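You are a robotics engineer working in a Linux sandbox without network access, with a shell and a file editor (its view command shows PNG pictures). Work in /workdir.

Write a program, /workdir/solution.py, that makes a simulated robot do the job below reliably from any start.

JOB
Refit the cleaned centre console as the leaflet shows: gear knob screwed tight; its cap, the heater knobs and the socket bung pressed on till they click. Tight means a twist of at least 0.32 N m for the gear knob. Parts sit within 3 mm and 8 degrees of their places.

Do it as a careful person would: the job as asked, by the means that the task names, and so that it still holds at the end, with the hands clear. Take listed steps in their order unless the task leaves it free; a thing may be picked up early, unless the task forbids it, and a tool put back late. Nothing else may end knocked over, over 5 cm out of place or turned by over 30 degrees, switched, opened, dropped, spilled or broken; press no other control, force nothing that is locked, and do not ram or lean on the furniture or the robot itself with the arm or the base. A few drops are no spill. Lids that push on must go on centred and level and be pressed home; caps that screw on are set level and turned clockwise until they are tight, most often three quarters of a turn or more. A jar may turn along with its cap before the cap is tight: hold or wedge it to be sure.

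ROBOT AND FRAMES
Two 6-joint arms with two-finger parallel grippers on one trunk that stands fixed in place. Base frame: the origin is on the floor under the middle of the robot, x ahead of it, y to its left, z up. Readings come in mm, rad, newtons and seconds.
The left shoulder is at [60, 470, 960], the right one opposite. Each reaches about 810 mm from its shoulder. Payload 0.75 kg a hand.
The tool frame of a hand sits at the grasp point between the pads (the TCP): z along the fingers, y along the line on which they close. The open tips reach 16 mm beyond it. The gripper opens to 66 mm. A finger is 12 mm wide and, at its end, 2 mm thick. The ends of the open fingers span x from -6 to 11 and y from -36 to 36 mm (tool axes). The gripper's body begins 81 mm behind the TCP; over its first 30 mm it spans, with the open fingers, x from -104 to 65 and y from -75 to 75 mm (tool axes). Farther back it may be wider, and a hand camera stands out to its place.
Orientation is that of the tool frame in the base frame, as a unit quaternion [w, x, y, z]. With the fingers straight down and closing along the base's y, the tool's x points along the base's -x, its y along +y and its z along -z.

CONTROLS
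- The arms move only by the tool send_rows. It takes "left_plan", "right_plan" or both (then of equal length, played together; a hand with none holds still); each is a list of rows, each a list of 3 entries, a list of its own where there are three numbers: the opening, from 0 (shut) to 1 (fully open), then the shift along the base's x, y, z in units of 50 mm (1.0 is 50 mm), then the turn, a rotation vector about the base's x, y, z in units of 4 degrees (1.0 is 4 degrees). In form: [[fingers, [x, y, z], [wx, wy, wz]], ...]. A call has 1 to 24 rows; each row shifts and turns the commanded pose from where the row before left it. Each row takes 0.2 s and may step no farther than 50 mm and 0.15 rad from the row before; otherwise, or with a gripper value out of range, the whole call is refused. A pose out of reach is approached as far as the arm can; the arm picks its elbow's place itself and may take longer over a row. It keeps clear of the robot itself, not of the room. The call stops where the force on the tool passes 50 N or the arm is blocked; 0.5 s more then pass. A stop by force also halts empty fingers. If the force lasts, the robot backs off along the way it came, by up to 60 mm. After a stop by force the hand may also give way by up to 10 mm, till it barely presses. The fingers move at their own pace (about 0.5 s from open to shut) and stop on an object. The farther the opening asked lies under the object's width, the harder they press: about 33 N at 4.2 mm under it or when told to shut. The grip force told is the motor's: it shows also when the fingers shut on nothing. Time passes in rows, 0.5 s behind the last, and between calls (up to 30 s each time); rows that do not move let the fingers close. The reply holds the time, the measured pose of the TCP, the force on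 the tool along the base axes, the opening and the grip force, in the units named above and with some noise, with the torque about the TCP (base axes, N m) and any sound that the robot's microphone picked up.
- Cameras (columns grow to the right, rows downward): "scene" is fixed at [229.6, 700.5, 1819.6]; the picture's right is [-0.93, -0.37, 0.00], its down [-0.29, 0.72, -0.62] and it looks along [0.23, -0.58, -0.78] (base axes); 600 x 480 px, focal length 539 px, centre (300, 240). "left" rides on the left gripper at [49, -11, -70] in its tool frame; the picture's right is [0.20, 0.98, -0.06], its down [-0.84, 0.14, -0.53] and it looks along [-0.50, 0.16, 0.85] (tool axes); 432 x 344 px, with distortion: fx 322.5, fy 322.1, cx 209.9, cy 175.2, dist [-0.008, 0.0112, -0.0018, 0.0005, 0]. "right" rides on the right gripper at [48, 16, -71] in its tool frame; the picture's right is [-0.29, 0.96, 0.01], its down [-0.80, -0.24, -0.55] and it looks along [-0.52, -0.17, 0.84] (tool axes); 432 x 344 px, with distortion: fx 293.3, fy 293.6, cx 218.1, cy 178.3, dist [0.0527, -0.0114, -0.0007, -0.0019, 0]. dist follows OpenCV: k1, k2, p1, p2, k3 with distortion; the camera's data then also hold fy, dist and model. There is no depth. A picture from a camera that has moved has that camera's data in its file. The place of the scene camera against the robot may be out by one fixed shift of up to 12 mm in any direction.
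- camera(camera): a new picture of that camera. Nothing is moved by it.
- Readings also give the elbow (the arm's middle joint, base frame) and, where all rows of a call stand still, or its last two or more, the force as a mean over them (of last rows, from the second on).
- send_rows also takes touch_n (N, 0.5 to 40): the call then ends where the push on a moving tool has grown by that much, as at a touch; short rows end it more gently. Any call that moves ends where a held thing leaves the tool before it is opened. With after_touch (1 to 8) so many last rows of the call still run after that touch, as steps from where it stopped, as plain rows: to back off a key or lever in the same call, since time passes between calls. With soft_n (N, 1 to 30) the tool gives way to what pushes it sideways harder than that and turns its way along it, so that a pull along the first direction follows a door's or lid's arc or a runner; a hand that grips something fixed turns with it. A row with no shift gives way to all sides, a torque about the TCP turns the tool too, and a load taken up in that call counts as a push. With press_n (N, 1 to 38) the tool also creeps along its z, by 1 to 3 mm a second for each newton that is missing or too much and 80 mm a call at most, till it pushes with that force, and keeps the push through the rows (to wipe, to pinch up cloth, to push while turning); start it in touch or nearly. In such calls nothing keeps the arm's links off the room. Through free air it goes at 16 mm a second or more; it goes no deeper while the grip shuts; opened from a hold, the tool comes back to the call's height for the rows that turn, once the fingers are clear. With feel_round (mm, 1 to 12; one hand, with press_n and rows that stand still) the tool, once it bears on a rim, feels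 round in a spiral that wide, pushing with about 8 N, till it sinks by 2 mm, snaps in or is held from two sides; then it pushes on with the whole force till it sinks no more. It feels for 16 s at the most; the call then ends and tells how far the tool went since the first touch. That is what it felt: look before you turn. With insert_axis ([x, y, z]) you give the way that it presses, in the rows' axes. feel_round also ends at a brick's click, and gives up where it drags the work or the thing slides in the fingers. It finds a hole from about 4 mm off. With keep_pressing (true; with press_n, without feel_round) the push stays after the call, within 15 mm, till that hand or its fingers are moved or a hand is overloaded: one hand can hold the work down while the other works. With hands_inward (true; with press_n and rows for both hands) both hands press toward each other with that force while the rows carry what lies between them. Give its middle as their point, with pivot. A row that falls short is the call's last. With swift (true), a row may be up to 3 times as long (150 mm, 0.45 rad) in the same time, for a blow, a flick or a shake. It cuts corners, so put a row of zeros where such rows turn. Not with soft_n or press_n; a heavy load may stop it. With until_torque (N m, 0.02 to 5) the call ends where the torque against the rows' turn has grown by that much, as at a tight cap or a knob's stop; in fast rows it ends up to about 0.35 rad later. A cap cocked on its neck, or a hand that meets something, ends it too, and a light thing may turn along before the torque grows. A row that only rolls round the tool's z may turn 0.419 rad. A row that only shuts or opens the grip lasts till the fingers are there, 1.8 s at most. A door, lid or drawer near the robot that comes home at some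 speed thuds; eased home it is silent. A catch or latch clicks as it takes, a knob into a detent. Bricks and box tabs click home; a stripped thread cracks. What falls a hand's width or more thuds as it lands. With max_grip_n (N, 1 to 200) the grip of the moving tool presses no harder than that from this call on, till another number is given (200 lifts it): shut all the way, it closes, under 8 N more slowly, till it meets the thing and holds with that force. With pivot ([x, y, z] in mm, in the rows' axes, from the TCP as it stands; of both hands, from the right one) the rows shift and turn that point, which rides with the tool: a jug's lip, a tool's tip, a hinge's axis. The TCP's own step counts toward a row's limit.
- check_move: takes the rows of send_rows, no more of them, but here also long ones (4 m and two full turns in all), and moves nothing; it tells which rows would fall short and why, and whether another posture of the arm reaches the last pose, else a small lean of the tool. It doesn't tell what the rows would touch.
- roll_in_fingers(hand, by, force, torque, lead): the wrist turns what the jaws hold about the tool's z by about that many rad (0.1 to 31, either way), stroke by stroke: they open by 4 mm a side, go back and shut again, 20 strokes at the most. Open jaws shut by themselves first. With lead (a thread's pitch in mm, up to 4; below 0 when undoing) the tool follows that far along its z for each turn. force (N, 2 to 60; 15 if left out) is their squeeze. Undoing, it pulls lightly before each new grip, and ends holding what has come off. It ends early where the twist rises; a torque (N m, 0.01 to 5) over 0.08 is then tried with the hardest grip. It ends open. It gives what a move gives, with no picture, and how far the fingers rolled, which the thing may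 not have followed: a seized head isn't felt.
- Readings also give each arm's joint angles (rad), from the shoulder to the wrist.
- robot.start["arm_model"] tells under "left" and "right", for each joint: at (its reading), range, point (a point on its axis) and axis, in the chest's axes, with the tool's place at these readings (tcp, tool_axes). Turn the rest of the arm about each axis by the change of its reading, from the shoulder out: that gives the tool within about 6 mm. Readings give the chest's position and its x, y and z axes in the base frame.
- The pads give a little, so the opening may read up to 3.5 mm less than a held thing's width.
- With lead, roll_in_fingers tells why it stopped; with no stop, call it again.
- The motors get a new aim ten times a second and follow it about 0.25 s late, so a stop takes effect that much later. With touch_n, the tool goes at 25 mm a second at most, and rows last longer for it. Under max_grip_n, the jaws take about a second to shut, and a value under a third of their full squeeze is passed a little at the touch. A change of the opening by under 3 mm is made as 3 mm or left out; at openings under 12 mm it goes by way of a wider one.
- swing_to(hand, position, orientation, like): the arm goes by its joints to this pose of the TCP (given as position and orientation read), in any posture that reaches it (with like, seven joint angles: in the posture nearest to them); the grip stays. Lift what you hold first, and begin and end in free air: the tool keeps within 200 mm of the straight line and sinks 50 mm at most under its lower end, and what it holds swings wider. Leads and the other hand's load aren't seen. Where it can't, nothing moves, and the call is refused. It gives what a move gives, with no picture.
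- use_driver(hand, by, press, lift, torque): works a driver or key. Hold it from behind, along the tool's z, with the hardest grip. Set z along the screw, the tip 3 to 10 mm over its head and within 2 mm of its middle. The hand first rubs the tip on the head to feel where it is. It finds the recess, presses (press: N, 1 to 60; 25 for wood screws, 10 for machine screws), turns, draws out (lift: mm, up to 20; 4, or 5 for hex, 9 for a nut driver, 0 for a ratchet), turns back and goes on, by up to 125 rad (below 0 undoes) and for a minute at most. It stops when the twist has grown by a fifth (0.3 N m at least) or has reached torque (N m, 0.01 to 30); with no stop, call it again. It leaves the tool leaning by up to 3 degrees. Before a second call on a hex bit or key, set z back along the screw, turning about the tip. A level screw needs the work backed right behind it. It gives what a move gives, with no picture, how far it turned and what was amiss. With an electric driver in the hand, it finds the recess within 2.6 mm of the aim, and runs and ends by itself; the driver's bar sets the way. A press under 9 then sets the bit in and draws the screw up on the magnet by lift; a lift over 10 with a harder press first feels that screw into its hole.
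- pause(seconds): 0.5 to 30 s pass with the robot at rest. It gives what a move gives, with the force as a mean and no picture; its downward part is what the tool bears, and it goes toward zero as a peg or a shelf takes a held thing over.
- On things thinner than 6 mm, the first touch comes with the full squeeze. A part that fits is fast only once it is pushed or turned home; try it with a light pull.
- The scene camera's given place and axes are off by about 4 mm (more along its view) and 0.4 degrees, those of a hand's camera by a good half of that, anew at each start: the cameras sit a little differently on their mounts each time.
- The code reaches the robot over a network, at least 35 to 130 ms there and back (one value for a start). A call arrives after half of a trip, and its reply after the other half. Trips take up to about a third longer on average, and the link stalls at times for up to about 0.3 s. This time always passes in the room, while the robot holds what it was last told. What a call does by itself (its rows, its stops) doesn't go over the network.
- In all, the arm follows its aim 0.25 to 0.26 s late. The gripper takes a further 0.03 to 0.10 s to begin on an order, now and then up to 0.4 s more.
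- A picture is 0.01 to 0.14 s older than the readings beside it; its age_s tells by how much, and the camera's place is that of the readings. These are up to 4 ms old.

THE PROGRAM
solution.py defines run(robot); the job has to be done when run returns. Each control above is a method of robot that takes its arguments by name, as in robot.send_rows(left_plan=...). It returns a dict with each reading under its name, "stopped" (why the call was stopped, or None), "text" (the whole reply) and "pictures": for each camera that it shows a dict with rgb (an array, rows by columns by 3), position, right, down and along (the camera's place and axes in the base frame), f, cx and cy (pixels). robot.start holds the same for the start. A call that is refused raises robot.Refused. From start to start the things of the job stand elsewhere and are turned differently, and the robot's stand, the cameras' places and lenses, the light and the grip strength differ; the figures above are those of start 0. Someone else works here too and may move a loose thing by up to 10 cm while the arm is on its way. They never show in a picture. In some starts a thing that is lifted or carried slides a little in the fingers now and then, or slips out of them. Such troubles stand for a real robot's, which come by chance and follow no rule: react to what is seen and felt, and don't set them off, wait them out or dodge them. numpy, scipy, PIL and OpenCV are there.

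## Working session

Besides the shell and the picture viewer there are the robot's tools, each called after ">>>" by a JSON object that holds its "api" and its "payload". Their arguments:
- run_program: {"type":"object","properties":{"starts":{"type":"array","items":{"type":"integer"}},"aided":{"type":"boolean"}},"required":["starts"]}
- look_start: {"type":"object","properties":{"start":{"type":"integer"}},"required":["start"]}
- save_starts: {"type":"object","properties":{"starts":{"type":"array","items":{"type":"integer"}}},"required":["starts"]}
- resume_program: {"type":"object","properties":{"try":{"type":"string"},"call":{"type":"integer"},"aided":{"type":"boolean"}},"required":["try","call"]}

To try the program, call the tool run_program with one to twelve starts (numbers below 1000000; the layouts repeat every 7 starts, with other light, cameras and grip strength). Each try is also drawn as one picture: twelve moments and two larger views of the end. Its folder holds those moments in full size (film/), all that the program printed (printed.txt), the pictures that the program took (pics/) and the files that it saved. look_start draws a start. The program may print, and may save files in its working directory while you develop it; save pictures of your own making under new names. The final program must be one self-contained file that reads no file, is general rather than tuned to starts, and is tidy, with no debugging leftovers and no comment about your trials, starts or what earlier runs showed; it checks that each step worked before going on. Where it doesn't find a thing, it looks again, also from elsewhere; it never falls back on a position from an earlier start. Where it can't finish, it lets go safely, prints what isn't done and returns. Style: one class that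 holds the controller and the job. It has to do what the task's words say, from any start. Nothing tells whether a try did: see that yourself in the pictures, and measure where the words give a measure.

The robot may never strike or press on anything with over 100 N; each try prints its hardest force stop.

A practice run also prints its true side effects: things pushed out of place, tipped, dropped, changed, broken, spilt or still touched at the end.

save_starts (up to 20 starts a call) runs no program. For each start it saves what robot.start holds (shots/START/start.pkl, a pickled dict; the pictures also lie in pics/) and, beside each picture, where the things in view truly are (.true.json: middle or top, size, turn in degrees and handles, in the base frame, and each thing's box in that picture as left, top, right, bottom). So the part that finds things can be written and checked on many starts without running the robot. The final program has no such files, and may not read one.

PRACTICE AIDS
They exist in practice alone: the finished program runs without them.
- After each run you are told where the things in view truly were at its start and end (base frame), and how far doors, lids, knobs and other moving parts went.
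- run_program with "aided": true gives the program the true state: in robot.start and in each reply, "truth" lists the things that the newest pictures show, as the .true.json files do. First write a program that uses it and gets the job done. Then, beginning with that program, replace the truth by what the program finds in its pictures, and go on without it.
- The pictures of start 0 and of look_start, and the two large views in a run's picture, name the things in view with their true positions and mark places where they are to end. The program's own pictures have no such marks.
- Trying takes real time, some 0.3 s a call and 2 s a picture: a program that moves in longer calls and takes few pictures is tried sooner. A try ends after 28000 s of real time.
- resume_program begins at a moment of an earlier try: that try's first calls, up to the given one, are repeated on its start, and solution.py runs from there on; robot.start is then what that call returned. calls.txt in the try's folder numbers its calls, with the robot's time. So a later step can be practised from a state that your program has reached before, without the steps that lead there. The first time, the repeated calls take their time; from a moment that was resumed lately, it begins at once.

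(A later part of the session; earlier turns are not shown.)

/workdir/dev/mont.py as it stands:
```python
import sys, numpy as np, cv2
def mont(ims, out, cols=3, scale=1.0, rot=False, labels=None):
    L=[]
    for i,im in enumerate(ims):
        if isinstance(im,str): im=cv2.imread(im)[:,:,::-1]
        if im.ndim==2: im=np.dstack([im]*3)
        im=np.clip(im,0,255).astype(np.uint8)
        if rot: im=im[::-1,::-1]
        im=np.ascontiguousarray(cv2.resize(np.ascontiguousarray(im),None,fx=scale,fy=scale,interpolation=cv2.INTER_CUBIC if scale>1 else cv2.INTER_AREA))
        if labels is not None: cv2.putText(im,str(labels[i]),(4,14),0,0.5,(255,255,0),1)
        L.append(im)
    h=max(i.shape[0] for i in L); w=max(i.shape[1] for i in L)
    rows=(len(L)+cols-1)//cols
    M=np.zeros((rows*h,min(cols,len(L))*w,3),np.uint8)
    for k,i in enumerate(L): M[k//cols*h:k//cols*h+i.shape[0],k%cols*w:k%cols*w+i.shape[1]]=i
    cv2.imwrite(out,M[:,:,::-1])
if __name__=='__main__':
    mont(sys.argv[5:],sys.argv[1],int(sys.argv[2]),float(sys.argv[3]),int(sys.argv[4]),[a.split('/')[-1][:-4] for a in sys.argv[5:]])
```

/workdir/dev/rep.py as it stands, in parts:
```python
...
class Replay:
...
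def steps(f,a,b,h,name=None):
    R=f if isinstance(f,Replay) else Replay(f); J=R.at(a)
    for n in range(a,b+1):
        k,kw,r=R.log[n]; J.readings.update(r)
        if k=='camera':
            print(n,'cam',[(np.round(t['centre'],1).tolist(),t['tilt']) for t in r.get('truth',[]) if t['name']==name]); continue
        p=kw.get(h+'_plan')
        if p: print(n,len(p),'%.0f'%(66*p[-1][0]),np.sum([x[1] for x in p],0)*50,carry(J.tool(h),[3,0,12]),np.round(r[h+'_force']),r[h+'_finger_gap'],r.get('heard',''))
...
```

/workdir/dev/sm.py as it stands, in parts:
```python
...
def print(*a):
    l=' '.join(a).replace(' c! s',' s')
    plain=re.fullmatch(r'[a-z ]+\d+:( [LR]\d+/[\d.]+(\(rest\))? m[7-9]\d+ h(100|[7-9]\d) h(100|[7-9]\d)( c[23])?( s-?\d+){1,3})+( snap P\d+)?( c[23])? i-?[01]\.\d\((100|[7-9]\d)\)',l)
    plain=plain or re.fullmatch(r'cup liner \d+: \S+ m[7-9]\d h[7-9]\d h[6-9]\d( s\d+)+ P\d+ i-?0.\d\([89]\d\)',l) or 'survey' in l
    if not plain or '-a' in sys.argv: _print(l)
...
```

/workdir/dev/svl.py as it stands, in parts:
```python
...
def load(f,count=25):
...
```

```bash
cd /workdir; cat src/c_vision.py src/e_arm.py
```

```text
# ---------------------------------------------------------------- pictures and edge fitting

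def make_view(picture):
    """A picture freed of its lens's distortion, with its stated pose and a mask of the pixels that may be used."""
    left, _, right = np.linalg.svd(np.array([picture["right"], picture["down"], picture["along"]], float).T)
    pose = shift(*picture["position"])
    pose[:3, :3] = left @ right
    focal = np.array([picture["f"], picture.get("fy", picture["f"])], float)
    centre = np.array([picture["cx"], picture["cy"]], float) - 0.5
    matrix = np.array([[focal[0], 0, centre[0]], [0, focal[1], centre[1]], [0, 0, 1]])
    rgb = np.asarray(picture["rgb"], np.float32)
    source = cv2.initUndistortRectifyMap(matrix, np.array(picture.get("dist", np.zeros(5)), float), None, matrix,
                                         rgb.shape[1::-1], cv2.CV_32FC1)
    free = cv2.remap(np.ones(rgb.shape[:2], np.uint8), *source, cv2.INTER_NEAREST)
    rgb = np.clip(cv2.remap(rgb, *source, cv2.INTER_CUBIC, borderMode=cv2.BORDER_REPLICATE), 0, 255)
    return Record(rgb=rgb.astype(np.uint8), soft=cv2.GaussianBlur(rgb, (0, 0), 0.7), stated=pose, pose=pose, focal=focal,
                  centre=centre, free=cv2.erode(free, np.ones((5, 5)), borderValue=0), slopes={}, range=np.inf)


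def project(view, points):
    """Pixels of points given in the camera's frame; those behind it land far outside."""
    return np.clip(points[..., :2] / np.maximum(points[..., 2:], 1e-3) * view.focal + view.centre, -2e4, 2e4)


def rays(view, pixels):
    """Unit lines of sight of pixels, in the camera's frame."""
    return unit(np.pad((np.array(pixels) - view.centre) / view.focal, ((0, 0), (0, 1)), constant_values=1))


def sample(image, pixels):
    """Values of an image between its pixels."""
    flat = np.asarray(pixels, np.float32).reshape(-1, 2)
    padded = np.zeros((-(-max(len(flat), 1) // 512) * 512, 2), np.float32)
    padded[:len(flat)] = flat
    values = cv2.remap(image, padded.reshape(-1, 512, 2), None, cv2.INTER_LINEAR, borderMode=cv2.BORDER_REPLICATE)
    return values.reshape(len(padded), -1)[:len(flat)].reshape(np.shape(pixels)[:-1] + image.shape[2:])


def cells(view, pixels):
    """Rows and columns of pixels; those outside the picture go to its border."""
    return tuple(np.clip(pixels[..., 1 - axis] + 0.5, 0, view.free.shape[axis] - 1).astype(int) for axis in (0, 1))


def usable(view, pixels, free=None):
    """Which pixels lie in the picture and are not masked."""
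    return (view.free if free is None else free)[cells(view, pixels)] > 0


def blot(view, mask, points, margin, value=0):
    """Paints the hull of points (camera frame), widened by a margin in pixels, into a mask."""
    points = points[points[:, 2] > 3]
    if len(points) > 2:
        hull = cv2.convexHull(np.rint(project(view, points)).astype(np.int32))
        cv2.fillConvexPoly(mask, hull, value)
        if margin >= 1:
            cv2.polylines(mask, [hull], True, value, int(2 * margin))


def edge_pixels(view, pose, edges):
    """Pixels and picture normals of edges: rows of point, tangent, bright side and weight."""
    points = carry(pose, edges[:, :3])
    pixels = project(view, points)
    along = unit(project(view, points + 0.05 * edges[:, 3:6] @ pose[:3, :3].T) - pixels)
    pixels[points[:, 2] < 10] = -1e4
    return pixels, np.column_stack([along[:, 1], -along[:, 0]])


def edge_candidates(view, pixels, normals, bright, reach):
    """Offsets along each normal of the three clearest steps in colour, and how clear they are (0 to 1)."""
    pitch = 0.5 if reach < 6 else 1.0
    offsets = np.arange(-reach - 2 * pitch, reach + 2.1 * pitch, pitch)
    line = pixels[:, None] + offsets[:, None] * normals[:, None]
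    side = 1.3 * normals[:, None, ::-1] * [1, -1]
    profile = (sample(view.soft, line) + sample(view.soft, line + side) + sample(view.soft, line - side)) / 3
    slope = (profile[:, 2:] - profile[:, :-2]) / (2 * pitch)
    slope = np.where(np.abs(bright)[:, None, None] > 1, slope[..., :1] - slope[..., 1:2], slope)
    size = np.sqrt((slope ** 2).mean(-1))
    size[slope.sum(-1) * bright[:, None] < 0] = 0
    before, middle, after = size[:, :-2], size[:, 1:-1], size[:, 2:]
    contrast = np.maximum(middle - 1.0, 0) / (profile[:, 2:-2].mean(-1) + 60)
    clear = np.where((middle >= before) & (middle > after), contrast / (contrast + 0.025), 0)
    where = offsets[2:-2] + pitch * np.clip(0.5 * (before - after) / np.minimum(before - 2 * middle + after, -1e-6), -1, 1)
    best = np.argsort(-clear, axis=1)[:, :3]
    return np.take_along_axis(where, best, 1), np.take_along_axis(clear, best, 1)


def fit_edges(view, outline, pose, covariance, reaches=(6, 3, 2), expected=None, free=None):
    """Moves a model (pose: in the camera's frame) onto the picture's edges.

    outline(eye) gives its edges as seen from a point. The covariance, in the model's frame, holds
    it near the expected pose. Gives the pose, what the picture tells about it (info), how much of
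    the outline was in view (seen) and the share of that which lies on edges (support).
    """
    expected = pose if expected is None else expected
    stiffness = np.linalg.inv(covariance + np.diag([1e-4] * 3 + [1e-8] * 3))
    result = Record(pose=pose, info=np.zeros((6, 6)), support=0.0, seen=0.0, count=0, strain=0.0)
    for reach in reaches:
        every = outline(inverse(pose)[:3, 3])
        pixels, normals = edge_pixels(view, pose, every)
        keep = usable(view, pixels, free)
        if keep.sum() < 8:
            return result
        edges, pixels, normals = every[keep], pixels[keep], normals[keep]
        where, clear = edge_candidates(view, pixels, normals, edges[:, 6], reach)
        rank = clear * (clear / np.maximum(clear[:, :1], 1e-6)) ** 2
        index = np.arange(len(edges))
        for width in np.maximum(reach * np.array([0.7, 0.45, 0.3, 0.2]), 0.6):
            points = carry(pose, edges[:, :3])
            misses = where - ((project(view, points) - pixels) * normals).sum(1)[:, None]
            votes = rank / (1 + (misses / width) ** 2) ** 2
            pick = votes.argmax(1)
            miss, weight = misses[index, pick], votes[index, pick] * edges[:, 7] * 0.5
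            across = normals * view.focal / points[:, 2:]
            pull = np.column_stack([across, -(across * points[:, :2]).sum(1) / points[:, 2]]) @ pose[:3, :3]
            jacobian = np.hstack([pull, np.cross(edges[:, :3], pull)])
            info = jacobian.T @ (jacobian * weight[:, None])
            away = as_step(inverse(expected) @ pose)
            pose = pose @ as_pose(np.linalg.solve(info + stiffness, jacobian.T @ (weight * miss) - stiffness @ away))
    on_edge = np.minimum(clear[index, pick] / 0.3, 1) * np.exp(-0.5 * (miss / 1.2) ** 2)
    return Record(pose=pose, info=info, support=np.average(on_edge, weights=edges[:, 7]),
                  seen=edges[:, 7].sum() / every[:, 7].sum(), count=on_edge.sum(),
                  strain=np.sqrt(away @ stiffness @ away), edges=edges, miss=miss, on_edge=on_edge)


def slope_maps(view, width):
    """For eight directions, how near (percent) each pixel is to an edge that gets brighter that way; then for either way."""
    if width not in view.slopes:
        dx, dy = (cv2.Sobel(view.soft, cv2.CV_32F, *order, scale=1 / 8) for order in ((1, 0), (0, 1)))
        channel = (dx ** 2 + dy ** 2).argmax(-1)[..., None]
        size = np.sqrt((dx ** 2 + dy ** 2).mean(-1))
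        angle = np.arctan2(np.take_along_axis(dy, channel, 2), np.take_along_axis(dx, channel, 2))[..., 0]
        contrast = np.maximum(size - 1.5, 0) / (view.soft.mean(-1) + 60)
        clear = contrast / (contrast + 0.02) * view.free
        disc = cv2.getStructuringElement(cv2.MORPH_ELLIPSE, (2 * width - 1,) * 2)
        maps = np.array([cv2.GaussianBlur(cv2.dilate(clear * np.maximum(np.cos(angle - k * np.pi / 4), 0) ** 4, disc),
                                          (0, 0), 0.5 * width) for k in range(8)], np.float32)
        either = np.maximum(maps, np.roll(maps, 4, 0))
        crossing = 0.5 * np.roll(either, 2, 0)
        view.slopes[width] = np.rint(100 * np.concatenate([maps - crossing, either - crossing])).astype(np.int8)
    return view.slopes[width]


def match_edges(view, pixels, normals, edges, width, free=None):
    """For each row of pixels that the edges may have: how well they lie on the picture's, and how much of them is in view."""
    facing = normals * np.where(edges[:, 6:7] < 0, -1, 1)
    layer = np.rint(np.arctan2(facing[:, 1], facing[:, 0]) * 4 / np.pi).astype(int) % 8 + 8 * (np.abs(edges[:, 6]) != 1)
    rows, columns = cells(view, pixels)
    shown, weight = (view.free if free is None else free)[rows, columns], edges[:, 7] / edges[:, 7].sum()
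    return (slope_maps(view, width)[layer, rows, columns] * shown) @ weight / 100, shown @ weight


def remembered(outline):
    """An outline that is worked out only once for all eyes in about the same direction."""
    cached = functools.cache(lambda direction: outline(400 * unit(np.array(direction))))
    return lambda eye: cached(tuple(np.rint(8 * unit(eye))))


def sweep(views, outline, rests, places, width):
    """How well a model matches the views at each of many places, in each of its rests (poses at the origin)."""
    total, seen = np.zeros((2, len(rests), len(places)))
    tiles, outline = places[:, 0] // 120 + 100 * (places[:, 1] // 120), remembered(outline)
    for view in views:
        points = carry(inverse(view.pose), places)
        shown = usable(view, project(view, points)) & (norm(points, axis=1) < view.range)
        for tile, (index, rest) in itertools.product(np.unique(tiles[shown]), enumerate(rests)):
            inside = np.flatnonzero(shown & (tiles == tile))
            pose = inverse(view.pose) @ shift(*places[inside].mean(0)) @ rest
            edges, sharpness = outline(inverse(pose)[:3, 3]), min(view.focal[0] / norm(pose[:3, 3]), 1)
            edges = edges[::1 + len(edges) // 80]
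            pixels = project(view, edges[:, :3] @ pose[:3, :3].T + points[inside, None])
            match, share = match_edges(view, pixels, edge_pixels(view, pose, edges)[1], edges, width)
            total[index, inside] += sharpness * match
            seen[index, inside] += sharpness * share
    return total / (seen + 0.15)


def best_places(views, outline, rests, places, width, count):
    """The few poses, well apart, at which a model matches the views best."""
    scores = sweep(views, outline, rests, places, width)
    poses = []
    for _ in range(count):
        rest, place = np.unravel_index(scores.argmax(), scores.shape)
        poses.append(shift(*places[place]) @ rests[rest])
        scores[:, norm(places - places[place], axis=1) < 18] = -1
    return poses


def search_edges(view, outline, poses, radius, count=3, free=None):
    """Slides the outlines of some poses over the picture; gives the best few, swung about the camera to match."""
    width = 2 if radius < 25 else 3
    steps = np.arange(-(radius // width), radius // width + 1) * width
    shifts = np.array([s for s in itertools.product(steps, steps) if np.hypot(*s) <= radius], float)
    size = np.array(view.free.shape[::-1])
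    found = []
    for pose in poses:
        edges = outline(inverse(pose)[:3, 3])
        pixels, normals = edge_pixels(view, pose, edges)
        near = np.flatnonzero(((pixels > -radius) & (pixels < size + radius)).all(1))
        if len(near) < 8:
            continue
        near = near[::1 + len(near) // 250]
        match, shown = match_edges(view, pixels[near] + shifts[:, None], normals[near], edges[near], width, free)
        scores = match - 0.2 * shown
        middle = np.clip(np.median(pixels[near], axis=0), 0, size)
        for _ in range(count):
            best = scores.argmax()
            old, new = rays(view, [middle, middle + shifts[best]])
            found.append((scores[best], as_pose([0, 0, 0, *np.cross(old, new)]) @ pose))
            scores[norm(shifts - shifts[best], axis=1) < 3 * width] = -1
    return [pose for _, pose in sorted(found, key=lambda item: -item[0])[:count]]


def best_fit(view, outline, poses, covariance, radius, count=2, free=None, reaches=(8, 5, 3, 2)):
    """The best fit within a radius (pixels) of some poses, of which the first is the expected one."""
    starts = search_edges(view, outline, poses, radius, count, free) or poses[:1]
    return max((fit_edges(view, outline, start, covariance, reaches, poses[0], free) for start in starts),
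               key=lambda fit: fit.count * fit.support)


def settled(view, pose, height):
    """A pose moved along the line of sight to a height, and how much larger the thing is if it stands there."""
    sight = pose[:3, 3] - view.pose[:3, 3]
    gain = (height - view.pose[2, 3]) / sight[2]
    return shift(*(gain - 1) * sight) @ pose, gain


def margins(view, places, masks):
    """For each mask, how many mm it reaches round each place; nought for those out of view."""
    points = carry(inverse(view.pose), places)
    where, size = cells(view, project(view, points)), points[:, 2] / view.focal[0] * (norm(points, axis=1) < view.range)
    return np.array([cv2.distanceTransform(mask * view.free, cv2.DIST_L2, 3)[where] * size for mask in masks])


def busy(views, places, radius):
    """Which places show in some view, and in all of these have crossing edges within a radius."""
    shown, plain = np.zeros((2, len(places)), bool)
    for view in views:
        free, *calm = margins(view, places, [True, *(slope_maps(view, 2)[8:12] < 20)])
        shown |= free > 0
        plain |= np.maximum(calm[:2], calm[2:]).min(0) > radius
    return shown & ~plain


def tint(colours):
    """Hue as a complex number, whose length falls short of one only for nearly grey colours."""
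    chroma = colours @ np.exp(2j * np.pi / 3 * np.arange(3))
    return chroma / np.maximum(np.abs(chroma), 0.22 * colours.max(-1) + 1e-6)


def colour_order(colours):
    """The indices of six colours in the order white, red, orange, yellow, green, blue."""
    colours = np.array(colours, float)
    white = (colours.min(1) ** 2 / colours.max(1)).argmax()
    hue = (np.angle(tint(colours / colours[white])) + 60 * DEG) % (2 * np.pi)
    hue[white] = -1
    return np.argsort(hue)


# ---------------------------------------------------------------- the arms

SHOULDERS = {"left": np.array([60.0, 470.0, 960.0]), "right": np.array([60.0, -470.0, 960.0])}
BENCH_MIDDLE = np.array([530.0, 0.0, 740.0])  # only where the first search is centred
ELBOW_AHEAD, UPPER_ARM, FOREARM, HAND = 60.0, 300.0, 300.0, 199.8
LOWEST_ANGLES = np.array([-2.0, -1.2, 0.56, -1.6, 0.1, -2.9])
HIGHEST_ANGLES = np.array([2.0, 1.24, 2.7, 1.6, 2.1, 2.9])
JOINT_PLAY = np.array([4.5, 13.5, 7.5, 2.8, 2.5, 4.2]) / 1000
JOINT_STIFFNESS = np.array([300, 300, 300, 80, 80, 80]) * 1000.0
ARM_WEIGHTS = (14.3, 4.9, 2.2)
FULL_GAP = 66.0
# Ways to reach out: how far the fingers lean, and by how many mm they stop short of a part's middle.
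STRETCHES = [(lean * DEG, short) for lean in np.r_[0:44:4, 44:57:2] for short in range(0, 15 if lean > 50 else 1, 2)]


def arm_frames(hand, angles):
    """The poses of elbow, wrist and tool at these joint angles: waist, shoulder, elbow, forearm roll, wrist pitch and roll."""
    elbow = shift(*SHOULDERS[hand]) @ turn_z(angles[0]) @ turn_y(angles[1]) @ shift(ELBOW_AHEAD, 0, UPPER_ARM) @ turn_y(angles[2])
    wrist = elbow @ shift(z=FOREARM) @ turn_z(angles[3]) @ turn_y(angles[4]) @ turn_z(angles[5])
    return elbow, wrist, wrist @ shift(z=HAND)


def arm_pose(hand, angles):
    return arm_frames(hand, angles)[2]


def joint_give(angles, weights):
    """How far each joint gives under weights (N) that hang at the elbow, the wrist and the tool."""
    energy = [np.array(arm_frames("left", angles + 1e-4 * step))[:, 2, 3] @ weights for step in np.eye(7, 6)]
    return (energy[6] - energy[:6]) / 1e-4 / JOINT_STIFFNESS


def arm_angles(hand, pose):
    """The joint angles for a pose of the tool; out of reach, those of the stretched arm."""
    wrist = pose[:3, 3] - HAND * pose[:3, 2] - SHOULDERS[hand]
    upper, crank = np.hypot(ELBOW_AHEAD, UPPER_ARM), np.arctan2(ELBOW_AHEAD, UPPER_ARM)
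    bend = np.arccos(np.clip((wrist @ wrist - upper ** 2 - FOREARM ** 2) / (2 * upper * FOREARM), -1, 1))
    waist = np.arctan2(wrist[1], wrist[0])
    shoulder = (np.arctan2(norm(wrist[:2]), wrist[2]) - crank
                - np.arctan2(FOREARM * np.sin(bend), upper + FOREARM * np.cos(bend)))
    m = (turn_z(waist) @ turn_y(shoulder + bend + crank)).T @ pose
    return np.array([waist, shoulder, bend + crank, np.arctan2(m[1, 2], m[0, 2]), np.arccos(np.clip(m[2, 2], -1, 1)),
                     np.arctan2(m[2, 1], -m[2, 0])])


def true_pose(hand, angles, errors):
    """Where the tool truly is at read angles; errors: six of the joints, then a shift of the arm's base."""
    return shift(*errors[6:9]) @ arm_pose(hand, angles + errors[:6])


def leaning_tool(point, heading, lean):
    """The tool at a point, fingers down but leaning so that they point towards the heading; they close level."""
    return shift(*point) @ turn_z(heading) @ turn_y(-lean) @ FINGERS_DOWN


def bearing(hand, point):
    return np.arctan2(point[1] - SHOULDERS[hand][1], point[0] - SHOULDERS[hand][0])


def rows_between(first, second, opening):
    """Rows of allowed length that take the commanded pose from the first to the second."""
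    travel = second[:3, 3] - first[:3, 3]
    turn = first[:3, :3] @ as_step(inverse(first) @ second)[3:]
    count = int(max(norm(travel) / 48, norm(turn) / 0.145)) + 1
    return [[float(opening), (travel / (50 * count)).tolist(), (turn / (4 * DEG * count)).tolist()]] * count


def gripper_balls(gap):
    """Balls (middle and radius, in the tool's frame) that stand for the fingers, the camera and the gripper's body."""
    back = np.array([0, 4, 9, 15, 22, 30, 40, 52, 66, 82.0])
    fingers = [np.column_stack([x, side * (gap / 2 + y), 16 - back, 0 * back]) for side in (-1, 1)
               for x in (-1.8 - 0.36 * back, np.minimum(8.1 + 0.21 * back, 26)) for y in (0.1 * back, 2 + 0.44 * back)]
    camera = [(x, y, -73, 10) for x in (40, 55) for y in (-24, -8, 8, 24)]
    body = [(x, y, z, 12) for x in np.linspace(-93, 54, 10) for y in np.linspace(-64, 64, 9) for z in (-92, -112, -132)
            if z == -92 or x in (-93, 54) or abs(y) == 64]
    return np.vstack(fingers + [camera, body])


def block(pose, half, top, corner=0.0):
    """An upright obstacle: a rounded rectangle up to a height."""
    return np.array([*pose[:2, 3], yaw_of(pose), half[0] - corner, half[1] - corner, corner, top])


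def block_distances(blocks, points):
    """How far each point is from the nearest block."""
    x, y, yaw, half_x, half_y, corner, top = np.array(blocks).T[:, :, None]
    dx, dy = points[:, 0] - x, points[:, 1] - y
    along = np.abs(dx * np.cos(yaw) + dy * np.sin(yaw)) - half_x
    across = np.abs(dy * np.cos(yaw) - dx * np.sin(yaw)) - half_y
    aside = np.hypot(np.maximum(along, 0), np.maximum(across, 0)) + np.minimum(np.maximum(along, across), 0) - corner
    above = points[:, 2] - top
    return (np.hypot(np.maximum(aside, 0), np.maximum(above, 0)) + np.minimum(np.maximum(aside, above), 0)).min(0)


# ---------------------------------------------------------------- self-calibration
# The estimate holds, for each arm, nine errors (see true_pose) and six of its camera's mount, then
# the console's x, y, z and yaw and the scale of all things.

ARM_ERRORS = {"left": slice(0, 9), "right": slice(15, 24)}
MOUNT_ERRORS = {"left": slice(9, 15), "right": slice(24, 30)}
ARM_DOUBT = [0.8 * DEG, 0.45 * DEG, 0.45 * DEG, 3 * DEG, 2 * DEG, 3.5 * DEG, 5, 5, 4, 3, 3, 4] + [0.25 * DEG] * 3
FIRST_DOUBT = np.array(2 * ARM_DOUBT + [25, 25, 25, 3 * DEG, 0.06])
SLIDING = np.diag([0] * 30 + [1, 1, 0, 1 / 150, 0]) ** 2


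def console_pose(estimate):
    return shift(*estimate[30:33]) @ turn_z(estimate[33])


def foreseen(sighting, estimate):
    """The pose in which a hand's camera should see its fingers or the console, at the size it was sought."""
    camera = as_pose(estimate[MOUNT_ERRORS[sighting.hand]]) @ sighting.mount
    if sighting.angles is None:
        return inverse(camera)
    pose = inverse(true_pose(sighting.hand, sighting.angles, estimate[ARM_ERRORS[sighting.hand]]) @ camera) @ console_pose(estimate)
    pose[:3, 3] *= sighting.scale / estimate[34]
    return pose


def linearised(sighting, estimate):
    """How far a sighting is from what is foreseen, and how the latter follows the estimate."""
    back = inverse(foreseen(sighting, estimate))
    jacobian = np.zeros((6, len(estimate)))
    for index in np.r_[ARM_ERRORS[sighting.hand], MOUNT_ERRORS[sighting.hand], 30:35]:
        nudged = estimate.copy()
        nudged[index] += 1e-5
        jacobian[:, index] = as_step(back @ foreseen(sighting, nudged)) / 1e-5
    return as_step(back @ sighting.pose), jacobian


def updated(estimate, doubt, sighting, about):
    """One step of a Kalman filter, linearised about a given estimate."""
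    miss, jacobian = linearised(sighting, about)
    doubt = doubt + SLIDING * sighting.slide ** 2
    gain = np.linalg.solve(jacobian @ doubt @ jacobian.T + sighting.noise, jacobian @ doubt).T
    keep = np.eye(len(estimate)) - gain @ jacobian
    return estimate + gain @ (miss - jacobian @ (estimate - about)), keep @ doubt @ keep.T + gain @ sighting.noise @ gain.T
```

```bash
cd /workdir; cat dev/dbg.py dev/build.py dev/sm.py dev/rep.py dev/ed.py; cat tmp/r39.py
```

```text
import pickle, time, traceback, sys
np.set_printoptions(precision=1, suppress=True, linewidth=200)
TRACE = []
def say(*a): TRACE.append(' '.join(str(x) for x in a))
class Tap:
    """records all calls for replay"""
    def __init__(s, robot): s.r = robot; s.start = robot.start; s.Refused = robot.Refused; s.log = [('start', {}, robot.start)]
    def __getattr__(s, name):
        def call(**kw):
            assert len(s.log) < 2400
            rep = getattr(s.r, name)(**kw); s.log.append((name, kw, rep))
            if name != 'camera' and (rep['stopped'] or rep.get('heard')): say('      !', len(s.log) - 1, str(rep['stopped']).replace('stopped in row', '').replace('the force on the tool passed its limit at', 'F')[:60], rep.get('heard'))
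            return rep
        return call
def overlay(view, fits, name, scale=1.5):
    im = np.ascontiguousarray(cv2.resize((255 * (view.rgb / 255) ** .7).astype('u1'), None, fx=scale, fy=scale, interpolation=cv2.INTER_CUBIC))
    for f in fits:
        if not f.count: continue
        for u, c in zip(project(view, carry(f.pose, f.edges[:, :3])), f.on_edge):
            cv2.circle(im, tuple(np.int32(((u + .5) * scale - .5) * 16).tolist()), 16, (0, 255, 0) if c > .5 else (255, 0, 0), -1, 16, 4)
    cv2.imwrite(name + '.jpg', im[::-1, ::-1, ::-1])
def st6(T): return as_step(T) / [1, 1, 1, DEG, DEG, DEG]
STATES = {}; FITS = []
def keep(J): STATES[len(J.robot.log) - 1] = pickle.dumps({k: v for k, v in vars(J).items() if k not in ('robot', 'readings')} | {'readings': {k: v for k, v in J.readings.items() if k != 'pictures'}})
def restore(J, folder, n):
    vars(J).update(pickle.loads(pickle.load(open(f'/workdir/runs/{folder}/states.pkl', 'rb'))[n]))
    for p in J.parts: p.kind = [k for k in KINDS if k.name == p.kind.name][0]
_fe = fit_edges
def fit_edges(view, *a, **k):
    f = _fe(view, *a, **k); FITS.append((view, f)); del FITS[:-12]; return f
def hook(name):
    def deco(fn):
        orig = getattr(ConsoleFitter, name); setattr(ConsoleFitter, name, lambda J, *a, **k: fn(J, lambda: orig(J, *a, **k), *a, **k))
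    return deco
N = lambda J: len(J.robot.log) - 1
def truth_of(J, part, pose, frame=None):
    T = [t for n, k, r in J.robot.log[-1:] for t in r.get('truth', []) if t['name'] == {'gaiter': 'gear gaiter', 'collar': 'gaiter collar'}.get(part.name, part.name)]
    C = [t for n, k, r in J.robot.log for t in r.get('truth', []) if t['name'] == 'centre console']
    if not T or not C: return ''
    t = min(T, key=lambda t: norm(t['centre'] - pose[:3, 3])); c = C[-1]
    W = J.on_console() @ inverse(shift(*c['centre'][:2], c['foot_top_z'][0] + 45 * c['size'][0] / 400) @ turn_z(c['yaw'] * DEG))
    return 'TRUE-est %s tilt %s' % ((carry(W, t['centre']) - carry(pose, UP * part.kind.height * J.scale / 2)) @ (np.eye(3) if frame is None else (pose @ frame)[:3, :3]), t['tilt'])
def shown(J, tag):
    if not FITS: return ''
    v, f = max(FITS, key=lambda vf: vf[1].support); overlay(v, [f], 'o%04d%s' % (N(J), tag)); return ' '.join('%.2f' % f.support for v, f in FITS[-6:]) + ' seen %.2f' % f.seen
@hook('survey')
def _(J, go):
    t = time.time(); go(); say('survey', N(J), J.estimate[30:33], 'k %.3f' % J.scale, '%.0fs' % (time.time() - t))
    for p in J.parts: say('  ', p.name, p.lost, p.pose[:3, 3], '%.0f' % (yaw_of(p.pose) / DEG), None if p.colour is None else (p.colour * 100).astype(int))
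@hook('candidates')
def _(J, go, views, kind, places, count):
    r = list(go()); say('    cand', len(views), kind.name, len(places), ' '.join('%.2f' % t.score for t in sorted(r, key=lambda t: -t.score)[:count // 2 - 1])); return r
@hook('fit_part')
def _(J, go, part): keep(J); say('PART', part.name, N(J), 'clock', J.readings['clock']); return go()
@hook('screw')
def _(J, go, *a): keep(J); say('  screw', N(J)); return go()
@hook('search')
def _(J, go, part):
    keep(J); say('  SEARCH', N(J), part.pose[:3, 3]); go(); say('  found', N(J), part.pose[:3, 3], 'tilt %.0f' % (lean_of(part.pose) / DEG))
@hook('route')
def _(J, go, part):
    t = time.time(); m = go()
    if not m.hand: say('NOTE noroute'); return m
    say('  route', N(J), m.hand, 'lean %.0f cost %.1f' % (m.grip.lean / DEG, m.cost), 'entry %.1f' % m.entry, m.end[:3, 3], '%.1fs' % (time.time() - t)); return m
@hook('measure')
def _(J, go, view, part, *a, **k):
    keep(J); FITS.clear(); b = part.pose; r = go(); say('    measure', N(J), r, st6(inverse(b) @ part.pose), shown(J, 'm'), truth_of(J, part, part.pose)); return r
@hook('check_hold')
def _(J, go, h):
    keep(J); FITS.clear(); arm = J.arms[h]; b = arm.hold; r = go(); c = arm.grip.contact
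    say('    hold', N(J), bool(r), st6(inverse(b @ c) @ arm.hold @ c), shown(J, 'h'), 'gap %.1f/%.1f' % (J.gap(h), arm.grip.held), truth_of(J, arm.part, J.tool(h) @ arm.hold)); return r
@hook('sight_console')
def _(J, go, view):
    FITS.clear(); b = inverse(J.on_console()) @ J.tool(view.hand); r = go(); f = max((f for v, f in FITS), key=lambda f: f.count)
    say('    console', N(J), r, (inverse(J.on_console()) @ J.tool(view.hand) - b)[:3, 3], 'sup %.2f n %d' % (f.support, f.count), 'SLID' * bool(r and J.sightings[-1].slide > 1)); FITS.clear(); return r
@hook('inspect')
def _(J, go, h, part):
    keep(J); r = go(); say('    inspect', N(J), '%.1f' % r, (inverse(J.on_console(*part.seat)) @ part.pose)[:3, 3], 'lean %.0f' % (lean_of(part.pose) / DEG), shown(J, 'i'), truth_of(J, part, part.pose)); return r
@hook('creep')
def _(J, go, h, goal, way, point=(0, 0, 12), **k):
    n = N(J); r = go(); a, s = J.miss(h, goal, way, point); say('    creep', N(J), r, N(J) - n, '%.1f' % a, s); return r
@hook('sink')
def _(J, go, h, goal, point, *a, **k):
    n = N(J); r = go(); a, s = J.miss(h, goal, -UP, point); say('    sink', N(J), N(J) - n, 'left %.1f' % a, s[:2], np.round(J.readings[h + '_force'])); return r
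@hook('insert')
def _(J, go, h, goal, entry):
    a = J.arms[h]; e = truth_of(J, a.part, J.tool(h) @ a.hold, a.grip.contact) if J.robot.log[-1][0] == 'camera' else ''
    if entry and e: say('    BIAS', a.part.kind.name, h, '%.0f' % (a.grip.lean / DEG), e)
    r = go(); say('    insert', N(J), 'left %.1f' % r); return r
@hook('press_home')
def _(J, go, h, *a): z = J.tool(h)[2, 3]; r = go(); say('    press', N(J), 'dz %.1f' % (J.tool(h)[2, 3] - z), np.round(J.readings[h + '_force'])); return r
@hook('stroke')
def _(J, go, h, knob, *a):
    keep(J); b = J.tool(h); n = N(J); r = go()
    say('    turn', N(J), '%.0f' % (yaw_of(J.tool(h) @ inverse(b)) / DEG), (inverse(J.on_console(LEVER_X)) @ knob.pose)[:3, 3] / J.scale, np.round(J.readings[h + '_force']), [int(100 * e[2][h + '_ft_torque'][2]) for e in J.robot.log[n + 1:]], J.gap(h)); return r
def main(J, robot): J.refit()
def run(robot):
    robot = Tap(robot); fresh = 'left' in robot.start['pictures'] and 'right' in robot.start['pictures']
    J = ConsoleFitter(robot) if fresh else object.__new__(ConsoleFitter); J.robot = robot; t = time.time()
    try: main(J, robot)
    except Exception: traceback.print_exc(file=sys.stdout)
    print('real %.0fs' % (time.time() - t))
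    pickle.dump(robot.log, open('log.pkl', 'wb')); pickle.dump(STATES, open('states.pkl', 'wb')); open('trace.txt', 'w').write('\n'.join(TRACE) + '\n')
@hook('put_back')
def _(J, go, *a): keep(J); say('NOTE putback%d' % N(J)); return go()
@hook('set_aside')
def _(J, go, p, *a): say('NOTE aside', p.name); return go()
import sys,glob
src=''.join(open(f).read() for f in sorted(glob.glob('/workdir/src/[a-z]_*.py')))
for extra in sys.argv[1:]: src+='\n\n'+open(extra).read()
compile(src,'solution.py','exec')
open('/workdir/solution.py','w').write(src)
"""one line per part from a trace"""
import sys,re
_print=print
def print(*a):
    l=' '.join(a).replace(' c! s',' s')
    plain=re.fullmatch(r'[a-z ]+\d+:( [LR]\d+/[\d.]+(\(rest\))? m[7-9]\d+ h(100|[7-9]\d) h(100|[7-9]\d)( c[23])?( s-?\d+){1,3})+( snap P\d+)?( c[23])? i-?[01]\.\d\((100|[7-9]\d)\)',l)
    plain=plain or re.fullmatch(r'cup liner \d+: \S+ m[7-9]\d h[7-9]\d h[6-9]\d( s\d+)+ P\d+ i-?0.\d\([89]\d\)',l) or 'survey' in l
    if not plain or '-a' in sys.argv: _print(l)
for f in [a for a in sys.argv[1:] if a!='-a']:
    print('==',f); line=''
    for l in open(f'/workdir/runs/{f}/trace.txt'):
        w=l.split()
        if not w: continue
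        sup=[float(x) for x in re.findall(r'(?<= )[01]\.\d\d(?= )',l.split('seen')[0])] or [0]
        tilt=re.search(r'tilt (\d+)',l); tilt='/t'+tilt[1] if tilt and int(tilt[1])>3 else ''
        if w[0]=='survey': line+=' '+l.strip()
        if w[0]=='PART': print(line); line=' '.join(w[1:-2])+':'
        if w[0]=='route': line+=' %s%s/%s%s'%(w[2][0].upper(),w[4],w[6],'' if float(w[8]) else '(rest)')
        if w[0]=='measure' and 'screw' not in line: line+=' m%02d'%(100*max(sup))+('!'+w[1] if w[2]!='True' else '')+tilt
        if w[0]=='measure' and 'screw' in line and w[2]!='True': line+=' m!'+w[1]
        if w[0]=='hold':
            v=[float(x) for x in l.split('[')[1].split(']')[0].split()]; big=max(map(abs,v))
            line+=' h%02d'%(100*max(sup))+('~%.0f'%big if big>2 else '')+('!'+w[1] if w[2]!='True' else '')+tilt
        if w[0]=='console':
            v=[float(x) for x in l.split('[')[1].split(']')[0].split()]; d=sum(x*x for x in v)**.5
            line+=(' c!' if w[2]!='True' else ' c%.0f'%d if d>1.5 else '')
        if w[0]=='creep' and w[2]!='True': line+=' creep!'+w[1]
        if w[0]=='sink': line+=' s%.0f'%float(w[4])
        if w[0]=='press': line+=' P'+l.split()[-1].strip('.]')
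        if w[0]=='inspect': line+=' i%s(%02d)'%(w[2],100*max(sup))+('@'+w[1] if float(w[2])>2.5 else '')+tilt
        if w[0]=='SEARCH': line+=' SEARCH'+w[1]
        if w[0]=='screw': line+=' screw'+w[1]+' '
        if w[0]=='turn': line+='.'
        if w[0]=='NOTE': line+=' '+' '.join(w[1:])
        if w[0]=='!': line+=' snap' if l.strip().endswith('None snap') else ' <'+' '.join(w[1:])[:90].replace('stopped in row','').replace(' hand)',')')+'>'
    print(line)
"""helpers to go through a recorded try offline"""
import sys,pickle,time,glob
sys.path[:0]=['/workdir','/workdir/dev']
from solution import *
import solution as S
from mont import mont
from lib import draw, gn
class Replay:
    def __init__(s,folder):
        s.folder=folder; s.log=pickle.load(open(f'/workdir/runs/{folder}/log.pkl','rb')); s.states=pickle.load(open(f'/workdir/runs/{folder}/states.pkl','rb'))
        s.trace=open(f'/workdir/runs/{folder}/trace.txt').read().split('\n')
    def at(s,n,after=False):
        """the controller as kept last before (or first after) call n, with the readings of call n"""
        J=object.__new__(ConsoleFitter); ks=sorted(s.states)
        k=min([k for k in ks if k>=n] or ks[-1:]) if after else max([k for k in ks if k<=n] or ks[:1])
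        vars(J).update(pickle.loads(s.states[k]))
        for p in J.parts: p.kind=[k for k in KINDS if k.name==p.kind.name][0]
        for _,_,r in s.log[max(0,n-8):n+1]: J.readings.update(r)
        J.robot=Record(log=s.log[:n+1],camera=lambda camera: s.log[n][2]); return J
    def view(s,n,after=False):
        J=s.at(n,after); return J,J.look(s.log[n][1]['camera'])
class Player:
    def __init__(s,log,n): s.all=log; s.log=log[:n+1]
    def __getattr__(s,name):
        def call(**kw):
            e=s.all[len(s.log)]; assert e[0]==name,(len(s.log),e[0],name); s.log.append(e); return e[2]
        return call
def steps(f,a,b,h,name=None):
    R=f if isinstance(f,Replay) else Replay(f); J=R.at(a)
    for n in range(a,b+1):
        k,kw,r=R.log[n]; J.readings.update(r)
        if k=='camera':
            print(n,'cam',[(np.round(t['centre'],1).tolist(),t['tilt']) for t in r.get('truth',[]) if t['name']==name]); continue
        p=kw.get(h+'_plan')
        if p: print(n,len(p),'%.0f'%(66*p[-1][0]),np.sum([x[1] for x in p],0)*50,carry(J.tool(h),[3,0,12]),np.round(r[h+'_force']),r[h+'_finger_gap'],r.get('heard',''))
def joints(R,a,b,h):
    """command less reading less sag, in mrad, for each call from a kept state on"""
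    J=R.at(a); C=J.arms[h].command.copy(); last=J.angles(h)
    for n in range(a+1,b+1):
        k,kw,r=R.log[n]; J.readings.update(r); p=kw.get(h+'_plan')
        if not p: continue
        for x in p: C[:3,3]+=np.array(x[1])*50; C[:3,:3]=Rotation.from_rotvec(np.array(x[2])*4*DEG).as_matrix()@C[:3,:3]
        q=J.angles(h); print(n,len(p),'dq',np.round((q-last)*1000).astype(int),'err',np.round((arm_angles(h,C)-q+joint_give(q,ARM_WEIGHTS))*1000).astype(int),carry(J.tool(h),[3,0,3]).round(1),np.round(r[h+'_force']).astype(int),r[h+'_finger_gap']); last=q
def sub(f,a,b):
    f='/workdir/'+(f if '/' in f else f'src/{f}.py'); s=open(f).read(); assert s.count(a)==1,(f,a,s.count(a)); open(f,'w').write(s.replace(a,b))
def cut(f,a,b,new):
    """replace from the start of a up to the start of b"""
    f='/workdir/'+(f if '/' in f else f'src/{f}.py'); s=open(f).read(); assert s.count(a)==1,(f,a,s.count(a)); i=s.index(a); j=s.index(b,i+1) if b else len(s); open(f,'w').write(s[:i]+new+s[j:])
def main(J, robot):
    restore(J, '029_start39', 1135); J.readings.update(robot.start)
    try: J.fit_part(J.parts[-1])
    finally: print('\n'.join(TRACE))
```

```bash
cd /workdir; grep -n "PART gear knob" -A22 runs/031_start44/trace.txt | cut -c1-220; echo; grep -n "PART gear knob" -A40 runs/031_start40/trace.txt | cut -c1-220
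```

```text
238:PART gear knob 700 clock 911.7
239-  route 700 right lean 36 cost 2.9 entry 4.4 [579.  -26.5 861.7] 0.1s
240-    measure 704 True [-1.7 -0.5  0.9 -0.1  0.   0. ] 0.76 0.13 0.76 seen 1.00 TRUE-est [0.4 0.3 0.5] tilt 0
241-    creep 711 True 6 1.2 [-0.2  0.2 -0.1]
242-    hold 714 True [ 0.   0.1  0.4 -0.   0.2 -0. ] 0.67 0.69 0.69 seen 0.79 gap 45.0/45.5 TRUE-est [0.7 0.4 0.6] tilt 1
243-      ! 715  5 (right hand): the held thing left the tool; the commanded None
244-    console 719 False [0. 0. 0.] sup 0.00 n 0 
245-    console 723 True [-0.1 -0.1 -0. ] sup 0.84 n 670 
246-    inspect 723 inf [0. 0. 0.] lean 0 0.00 0.00 0.00 0.00 seen 0.00 TRUE-est [ 185.  -200.2 -112.2] tilt 74
247-  SEARCH 723 [579.1 -26.5 850.5]
248-    cand 1 gear knob 3109 0.27 0.26
249-    cand 5 gear knob 6414 0.25 0.16
250-    cand 25 gear knob 12979 0.51 0.33
251-    cand 24 gear knob 13219 0.57 0.39
252-    cand 23 gear knob 14680 0.51 0.41

257:PART gear knob 781 clock 1012.1
258-  route 781 right lean 28 cost 1.5 entry 4.1 [504.9   9.3 859.3] 0.1s
259-    measure 784 True [-1.9 -3.6 -1.8 -0.1  0.1  0. ] 0.92 0.92 0.92 seen 1.00 TRUE-est [-0.8 -1.9  1.5] tilt 0
260-    creep 794 True 9 -0.7 [ 0.   0.2 -0. ]
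261-    hold 797 True [ 0.5 -0.1  0.1  0.1  0.3  0. ] 0.88 0.90 0.90 seen 0.80 gap 41.1/41.7 TRUE-est [-0.5 -2.   2.4] tilt 1
262-    hold 800 False [-0.  0.  0.  0. -0.  0.] 0.19 0.13 0.16 0.19 0.12 0.20 seen 0.63 gap 41.1/41.7 TRUE-est [  0.5   0.  -20.3] tilt 2
263-NOTE putback800
264-      ! 805  1 (right hand): F 50 N (the readings are from after the sto None
265-    creep 805 False 3 102.1 [3.4 6.  0. ]
266-    sink 807 2 left 104.6 [3.5 5.8] [6. 3. 4.]
267-    insert 807 left 104.6
268-  route 818 right lean 28 cost 1.4 entry 4.1 [504.9   9.3 859.3] 0.1s
269-    measure 820 True [ 1.4  4.8  1.2 -0.   0.   0. ] 0.77 0.40 0.77 seen 1.00 TRUE-est [-158.9  302.4    3. ] tilt 0
270-    creep 828 True 7 0.4 [ 0.6 -0.3  0.3]
271-    hold 831 True [-0.7  0.1  0.7  1.9 -1.2 -0. ] 0.60 0.83 0.74 seen 0.80 gap 41.1/41.7 TRUE-est [-151.4  304.9    1.5] tilt 0
272-    hold 834 True [-0.3 -0.1 -0.1  0.7 -4.8 -0. ] 0.55 0.88 0.35 seen 0.79 gap 40.7/41.7 TRUE-est [-4.   0.3  0.5] tilt 4
273-    console 834 False [0. 0. 0.] sup 0.35 n 120 
274-      ! 837  6 (right hand): F 50 N (the readings are from after the sto None
275-      ! 838  4 (right hand): F 50 N (the readings are from after the sto None
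276-    console 838 False [0. 0. 0.] sup 0.38 n 113 
277-      ! 839  5 (right hand): F 50 N (the readings are from after the sto None
278-    console 842 True [-34.1  32.7  -0. ] sup 0.76 n 216 SLID
279-    creep 843 True 0 -10.2 [-3.1  2.9  0. ]
280-    sink 843 0 left -3.6 [-3.1  2.9] [ 27.  30. -13.]
281-    insert 843 left -3.6
282-  screw 843
283-    turn 848 -71 [ 1.7 -4.1 63.8] [-17. -23.  -9.] [9, 11, 11, 14, 5] 40.0
284-    measure 852 True [-5.7 -1.7  1.6 -0.  -0.   0. ] 0.84 0.31 0.25 seen 0.91 TRUE-est [ 9.6  4.6 -0.5] tilt 0
285-    creep 858 True 6 -1.6 [-0.   1.1  0. ]
286-    turn 867 -120 [  5.  -12.1  64.3] [-13. -18.  -0.] [17, 13, 16, 10, 10, 13, 11, 17] 40.0
287-    measure 872 True [-1.7  0.3  0.6  0.  -0.  -0. ] 0.86 0.86 0.86 seen 1.00 TRUE-est [11.3  7.6  0. ] tilt 0
288-    creep 875 True 3 0.4 [ 0.8 -0.4  0. ]
289-    turn 884 -120 [  5.3 -13.7  65.2] [-12. -16.  -1.] [21, 13, 14, 13, 14, 9, 15, 15] 41.1
290-    measure 888 True [-0.7  0.4 -0.7  0.  -0.  -0. ] 0.85 0.85 0.85 seen 1.00 TRUE-est [12.8  8.1 -0.5] tilt 0
291-    creep 890 True 2 -0.8 [0.2 0.3 0. ]
292-    turn 899 -120 [  5.9 -14.   64.2] [-10. -14.  -1.] [19, 19, 9, 12, 10, 12, 16, 13] 41.1
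293-    measure 903 True [-1.   0.3 -0.2  0.  -0.  -0. ] 0.83 0.82 0.83 seen 1.00 TRUE-est [12.3  8.9 -0.1] tilt 0
294-    creep 907 True 4 0.2 [-0.2  0.9  0. ]
295-    turn 916 -119 [  5.4 -14.5  64. ] [ -9. -12.   0.] [21, 19, 19, 13, 10, 14, 13, 20] 41.4
296-    measure 920 True [-0.6 -0.1 -0.4  0.  -0.  -0. ] 0.85 0.35 0.85 seen 1.00 TRUE-est [12.4  9.  -0.6] tilt 0
297-    creep 925 True 5 -3.5 [-0.8 -1.5  0. ]
```

```bash
cd /workdir; cat > tmp/a1.py <<'E'
import sys; sys.path[:0]=['/workdir/dev']
from rep import *
R=Replay('031_start44'); steps(R,708,722,'right','gear knob')
print(R.log[715][2]['text'][:900])
R=Replay('031_start40'); steps(R,792,810,'right','gear knob');steps(R,792,810,'left','gear knob')
E
python tmp/a1.py
```

```text
708 1 60 [ 3.18  0.92 -5.03] [ 733.49 -307.56  776.31] [-18.  -4.   3.] 59.8 
709 1 60 [ 3.57  0.62 -4.79] [ 736.97 -306.99  771.61] [-18.  -5.   3.] 59.8 
710 1 60 [ 3.31  0.79 -4.7 ] [ 740.14 -306.09  766.39] [-19.  -5.   3.] 59.8 
711 1 60 [ 1.48  0.19 -1.52] [ 741.73 -305.72  764.69] [-20.  -5.   4.] 59.8 
712 3 0 [0. 0. 0.] [ 742.23 -304.73  764.78] [-14.  -4.   2.] 45.0 
713 2 0 [ 0.86  1.58 33.64] [ 738.22 -306.03  772.09] [ 6.  0. -8.] 45.0 
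714 cam [([739.0, -304.0, 773.0], 1)]
715 19 0 [-164.54  281.54  118.1 ] [ 740.64 -305.1   913.12] [14.  3.  2.] 0.0 
716 3 60 [0. 0. 0.] [ 739.51 -305.92  912.15] [-8. -2. -2.] 58.9 
717 5 60 [-21.52  -8.26  60.62] [ 721.58 -310.05  965.01] [23.  6.  2.] 58.9 
718 6 66 [-14.86  -3.67  -9.64] [ 705.03 -314.46  955.64] [ 9.  3. -1.] 65.9 
719 cam [([769.0, -224.0, 762.0], 74)]
720 14 66 [-177.52  237.66  -74.51] [524.76 -89.07 899.85] [-15. -13.  -2.] 65.9 
721 cam [([769.0, -224.0, 762.0], 74)]
722 14 66 [ 176.22 -237.15   87.22] [ 705.41 -313.17  969.53] [16.  5.  2.] 65.9 
clock: 935.1
left_position: [310.2, 571.0, 1030.1]
left_orientation: [0.003, 0.004, 1.0, 0.018]
left_force: [1.6, 0.7, 0.1]
left_ft_torque: [0.04, -0.02, 0.0]
left_finger_gap: 65.8
left_grip_force: 0.0
left_joint angles: [-0.361, -0.3, 0.0, 1.986, -0.031, 1.438, -0.367]
left_elbow: [30.1, 459.0, 1263.9]
right_position: [741.8, -303.8, 928.2]
right_orientation: [0.312, -0.102, 0.943, 0.054]
right_force: [14.0, 2.7, 2.0]
right_ft_torque: [-0.07, 0.12, -0.02]
right_finger_gap: 0.0
right_grip_force: 23.6
right_joint angles: [0.23, 0.976, 0.0, 0.565, 0.033, 0.956, 0.005]
right_elbow: [334.2, -404.8, 1079.0]
right joints allow a turn about the tool's z of: [2.967, -2.967]
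chest position: [0.1, 0.1, 960.0]
chest axes: [[1.0, 0.0, 0.0], [0.0, 1.0, 0.0], [0.0, 0.0, 1.0]]
stopped in row 5 (right hand): the held thing left the tool; the commanded pose is now the measured one
792 1 56 [ 0.13  0.33 -1.66] [ 666.09 -297.75  769.21] [-15.  -4.   2.] 55.5 
793 1 56 [-0.21  0.49 -0.15] [ 666.48 -297.56  768.81] [-15.  -6.   4.] 55.5 
794 1 56 [-0.31  0.34 -0.19] [ 666.19 -296.83  768.03] [-16.  -4.   4.] 55.5 
795 3 0 [0. 0. 0.] [ 666.42 -297.29  767.99] [-15.  -6.   4.] 41.1 
796 2 0 [ 3.54  1.89 37.71] [ 666.78 -296.84  784.98] [ 1.  1. -6.] 41.1 
797 cam [([666.0, -291.0, 788.0], 1)]
798 19 0 [-169.93  311.2   105.75] [509.32  11.83 905.36] [5. 6. 3.] 41.1 
799 1 0 [  0.21  -0.32 -11.23] [508.79  12.54 900.72] [2. 2. 3.] 41.1 
800 cam [([508.0, 15.0, 881.0], 2)]
801 1 0 [ 0.25 -0.    1.41] [508.36  12.41 898.34] [-7. -9. -1.] 41.1 
802 19 0 [ 160.76 -313.68 -117.48] [ 693.19 -277.32  885.24] [-12.  -1.  45.] 41.8 
803 1 0 [-21.54 -10.54 -15.19] [ 686.08 -281.    881.  ] [-5.  1. 38.] 41.4 
804 1 0 [-16.26  -8.49 -10.55] [ 670.09 -289.88  871.74] [-23.  -5.  39.] 41.8 
805 1 0 [-3.58 -3.79 -6.4 ] [ 668.38 -290.6   872.81] [-7. -2.  2.] 41.1 
806 1 0 [-1.73 -2.94 -4.14] [ 668.39 -290.63  872.93] [-5. -2.  1.] 41.1 
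807 1 0 [-1.76 -2.89 -4.09] [ 668.4  -290.68  872.82] [6. 3. 4.] 41.1 
808 1 0 [0. 0. 2.] [ 667.89 -291.04  873.05] [-8. -4. -1.] 41.1 
809 1 0 [0. 0. 2.] [ 667.89 -291.04  873.05] [ 2.  1. -1.] 41.1 
810 1 0 [0. 0. 2.] [ 667.66 -291.16  873.03] [-1.  0. -1.] 41.1 
797 cam [([666.0, -291.0, 788.0], 1)]
800 cam [([508.0, 15.0, 881.0], 2)]
```

```bash
cd /workdir; rm -rf tmp/src_v6; cp -r src tmp/src_v6; cat > tmp/lifts.py <<'E'
import pickle,glob,numpy as np
v=[]
for f in sorted(glob.glob('runs/031_*')+glob.glob('runs/029_*')):
    L=pickle.load(open(f+'/log.pkl','rb'))
    for n in range(2,len(L)-1):
        if L[n+1][0]=='camera' and L[n][0]=='send_rows' and L[n-1][0]=='send_rows':
            h=L[n+1][1]['camera']; p=L[n-1][1].get(h+'_plan'); q=L[n][1].get(h+'_plan')
            if p and q and len(p)==3 and not np.any([x[1] for x in p]) and sum(x[1][2] for x in q)*50>15 and len(q)<6:
                v.append((L[n][2][h+'_force'][2], L[n][2][h+'_position'][2]-L[n-1][2][h+'_position'][2],f[5:],n))
v.sort(); print(len(v)); print([(a,round(b,1),c,d) for a,b,c,d in v[:8]]); v.sort(key=lambda x:x[1]); print([(a,round(b,1),c,d) for a,b,c,d in v[:8]])
E
python tmp/lifts.py
```

```text
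465
[(-17.2, 0.6, '031_start40', 830), (-8.5, 13.1, '029_start39', 803), (-8.2, 12.8, '031_start46', 823), (-8.2, 13.4, '029_start37', 804), (-8.1, 13.5, '029_start29', 729), (-8.1, 17.2, '029_start35', 738), (-7.9, 19.5, '029_start37', 767), (-7.8, 9.7, '029_start36', 690)]
[(-17.2, 0.6, '031_start40', 830), (-7.2, 6.2, '031_start49', 807), (-7.7, 7.3, '031_start44', 713), (-7.8, 9.7, '029_start36', 690), (-7.2, 10.0, '029_start35', 1035), (-7.7, 10.5, '031_start39', 779), (-5.6, 10.5, '029_start31', 1329), (-5.4, 11.7, '029_start27', 1271)]
```

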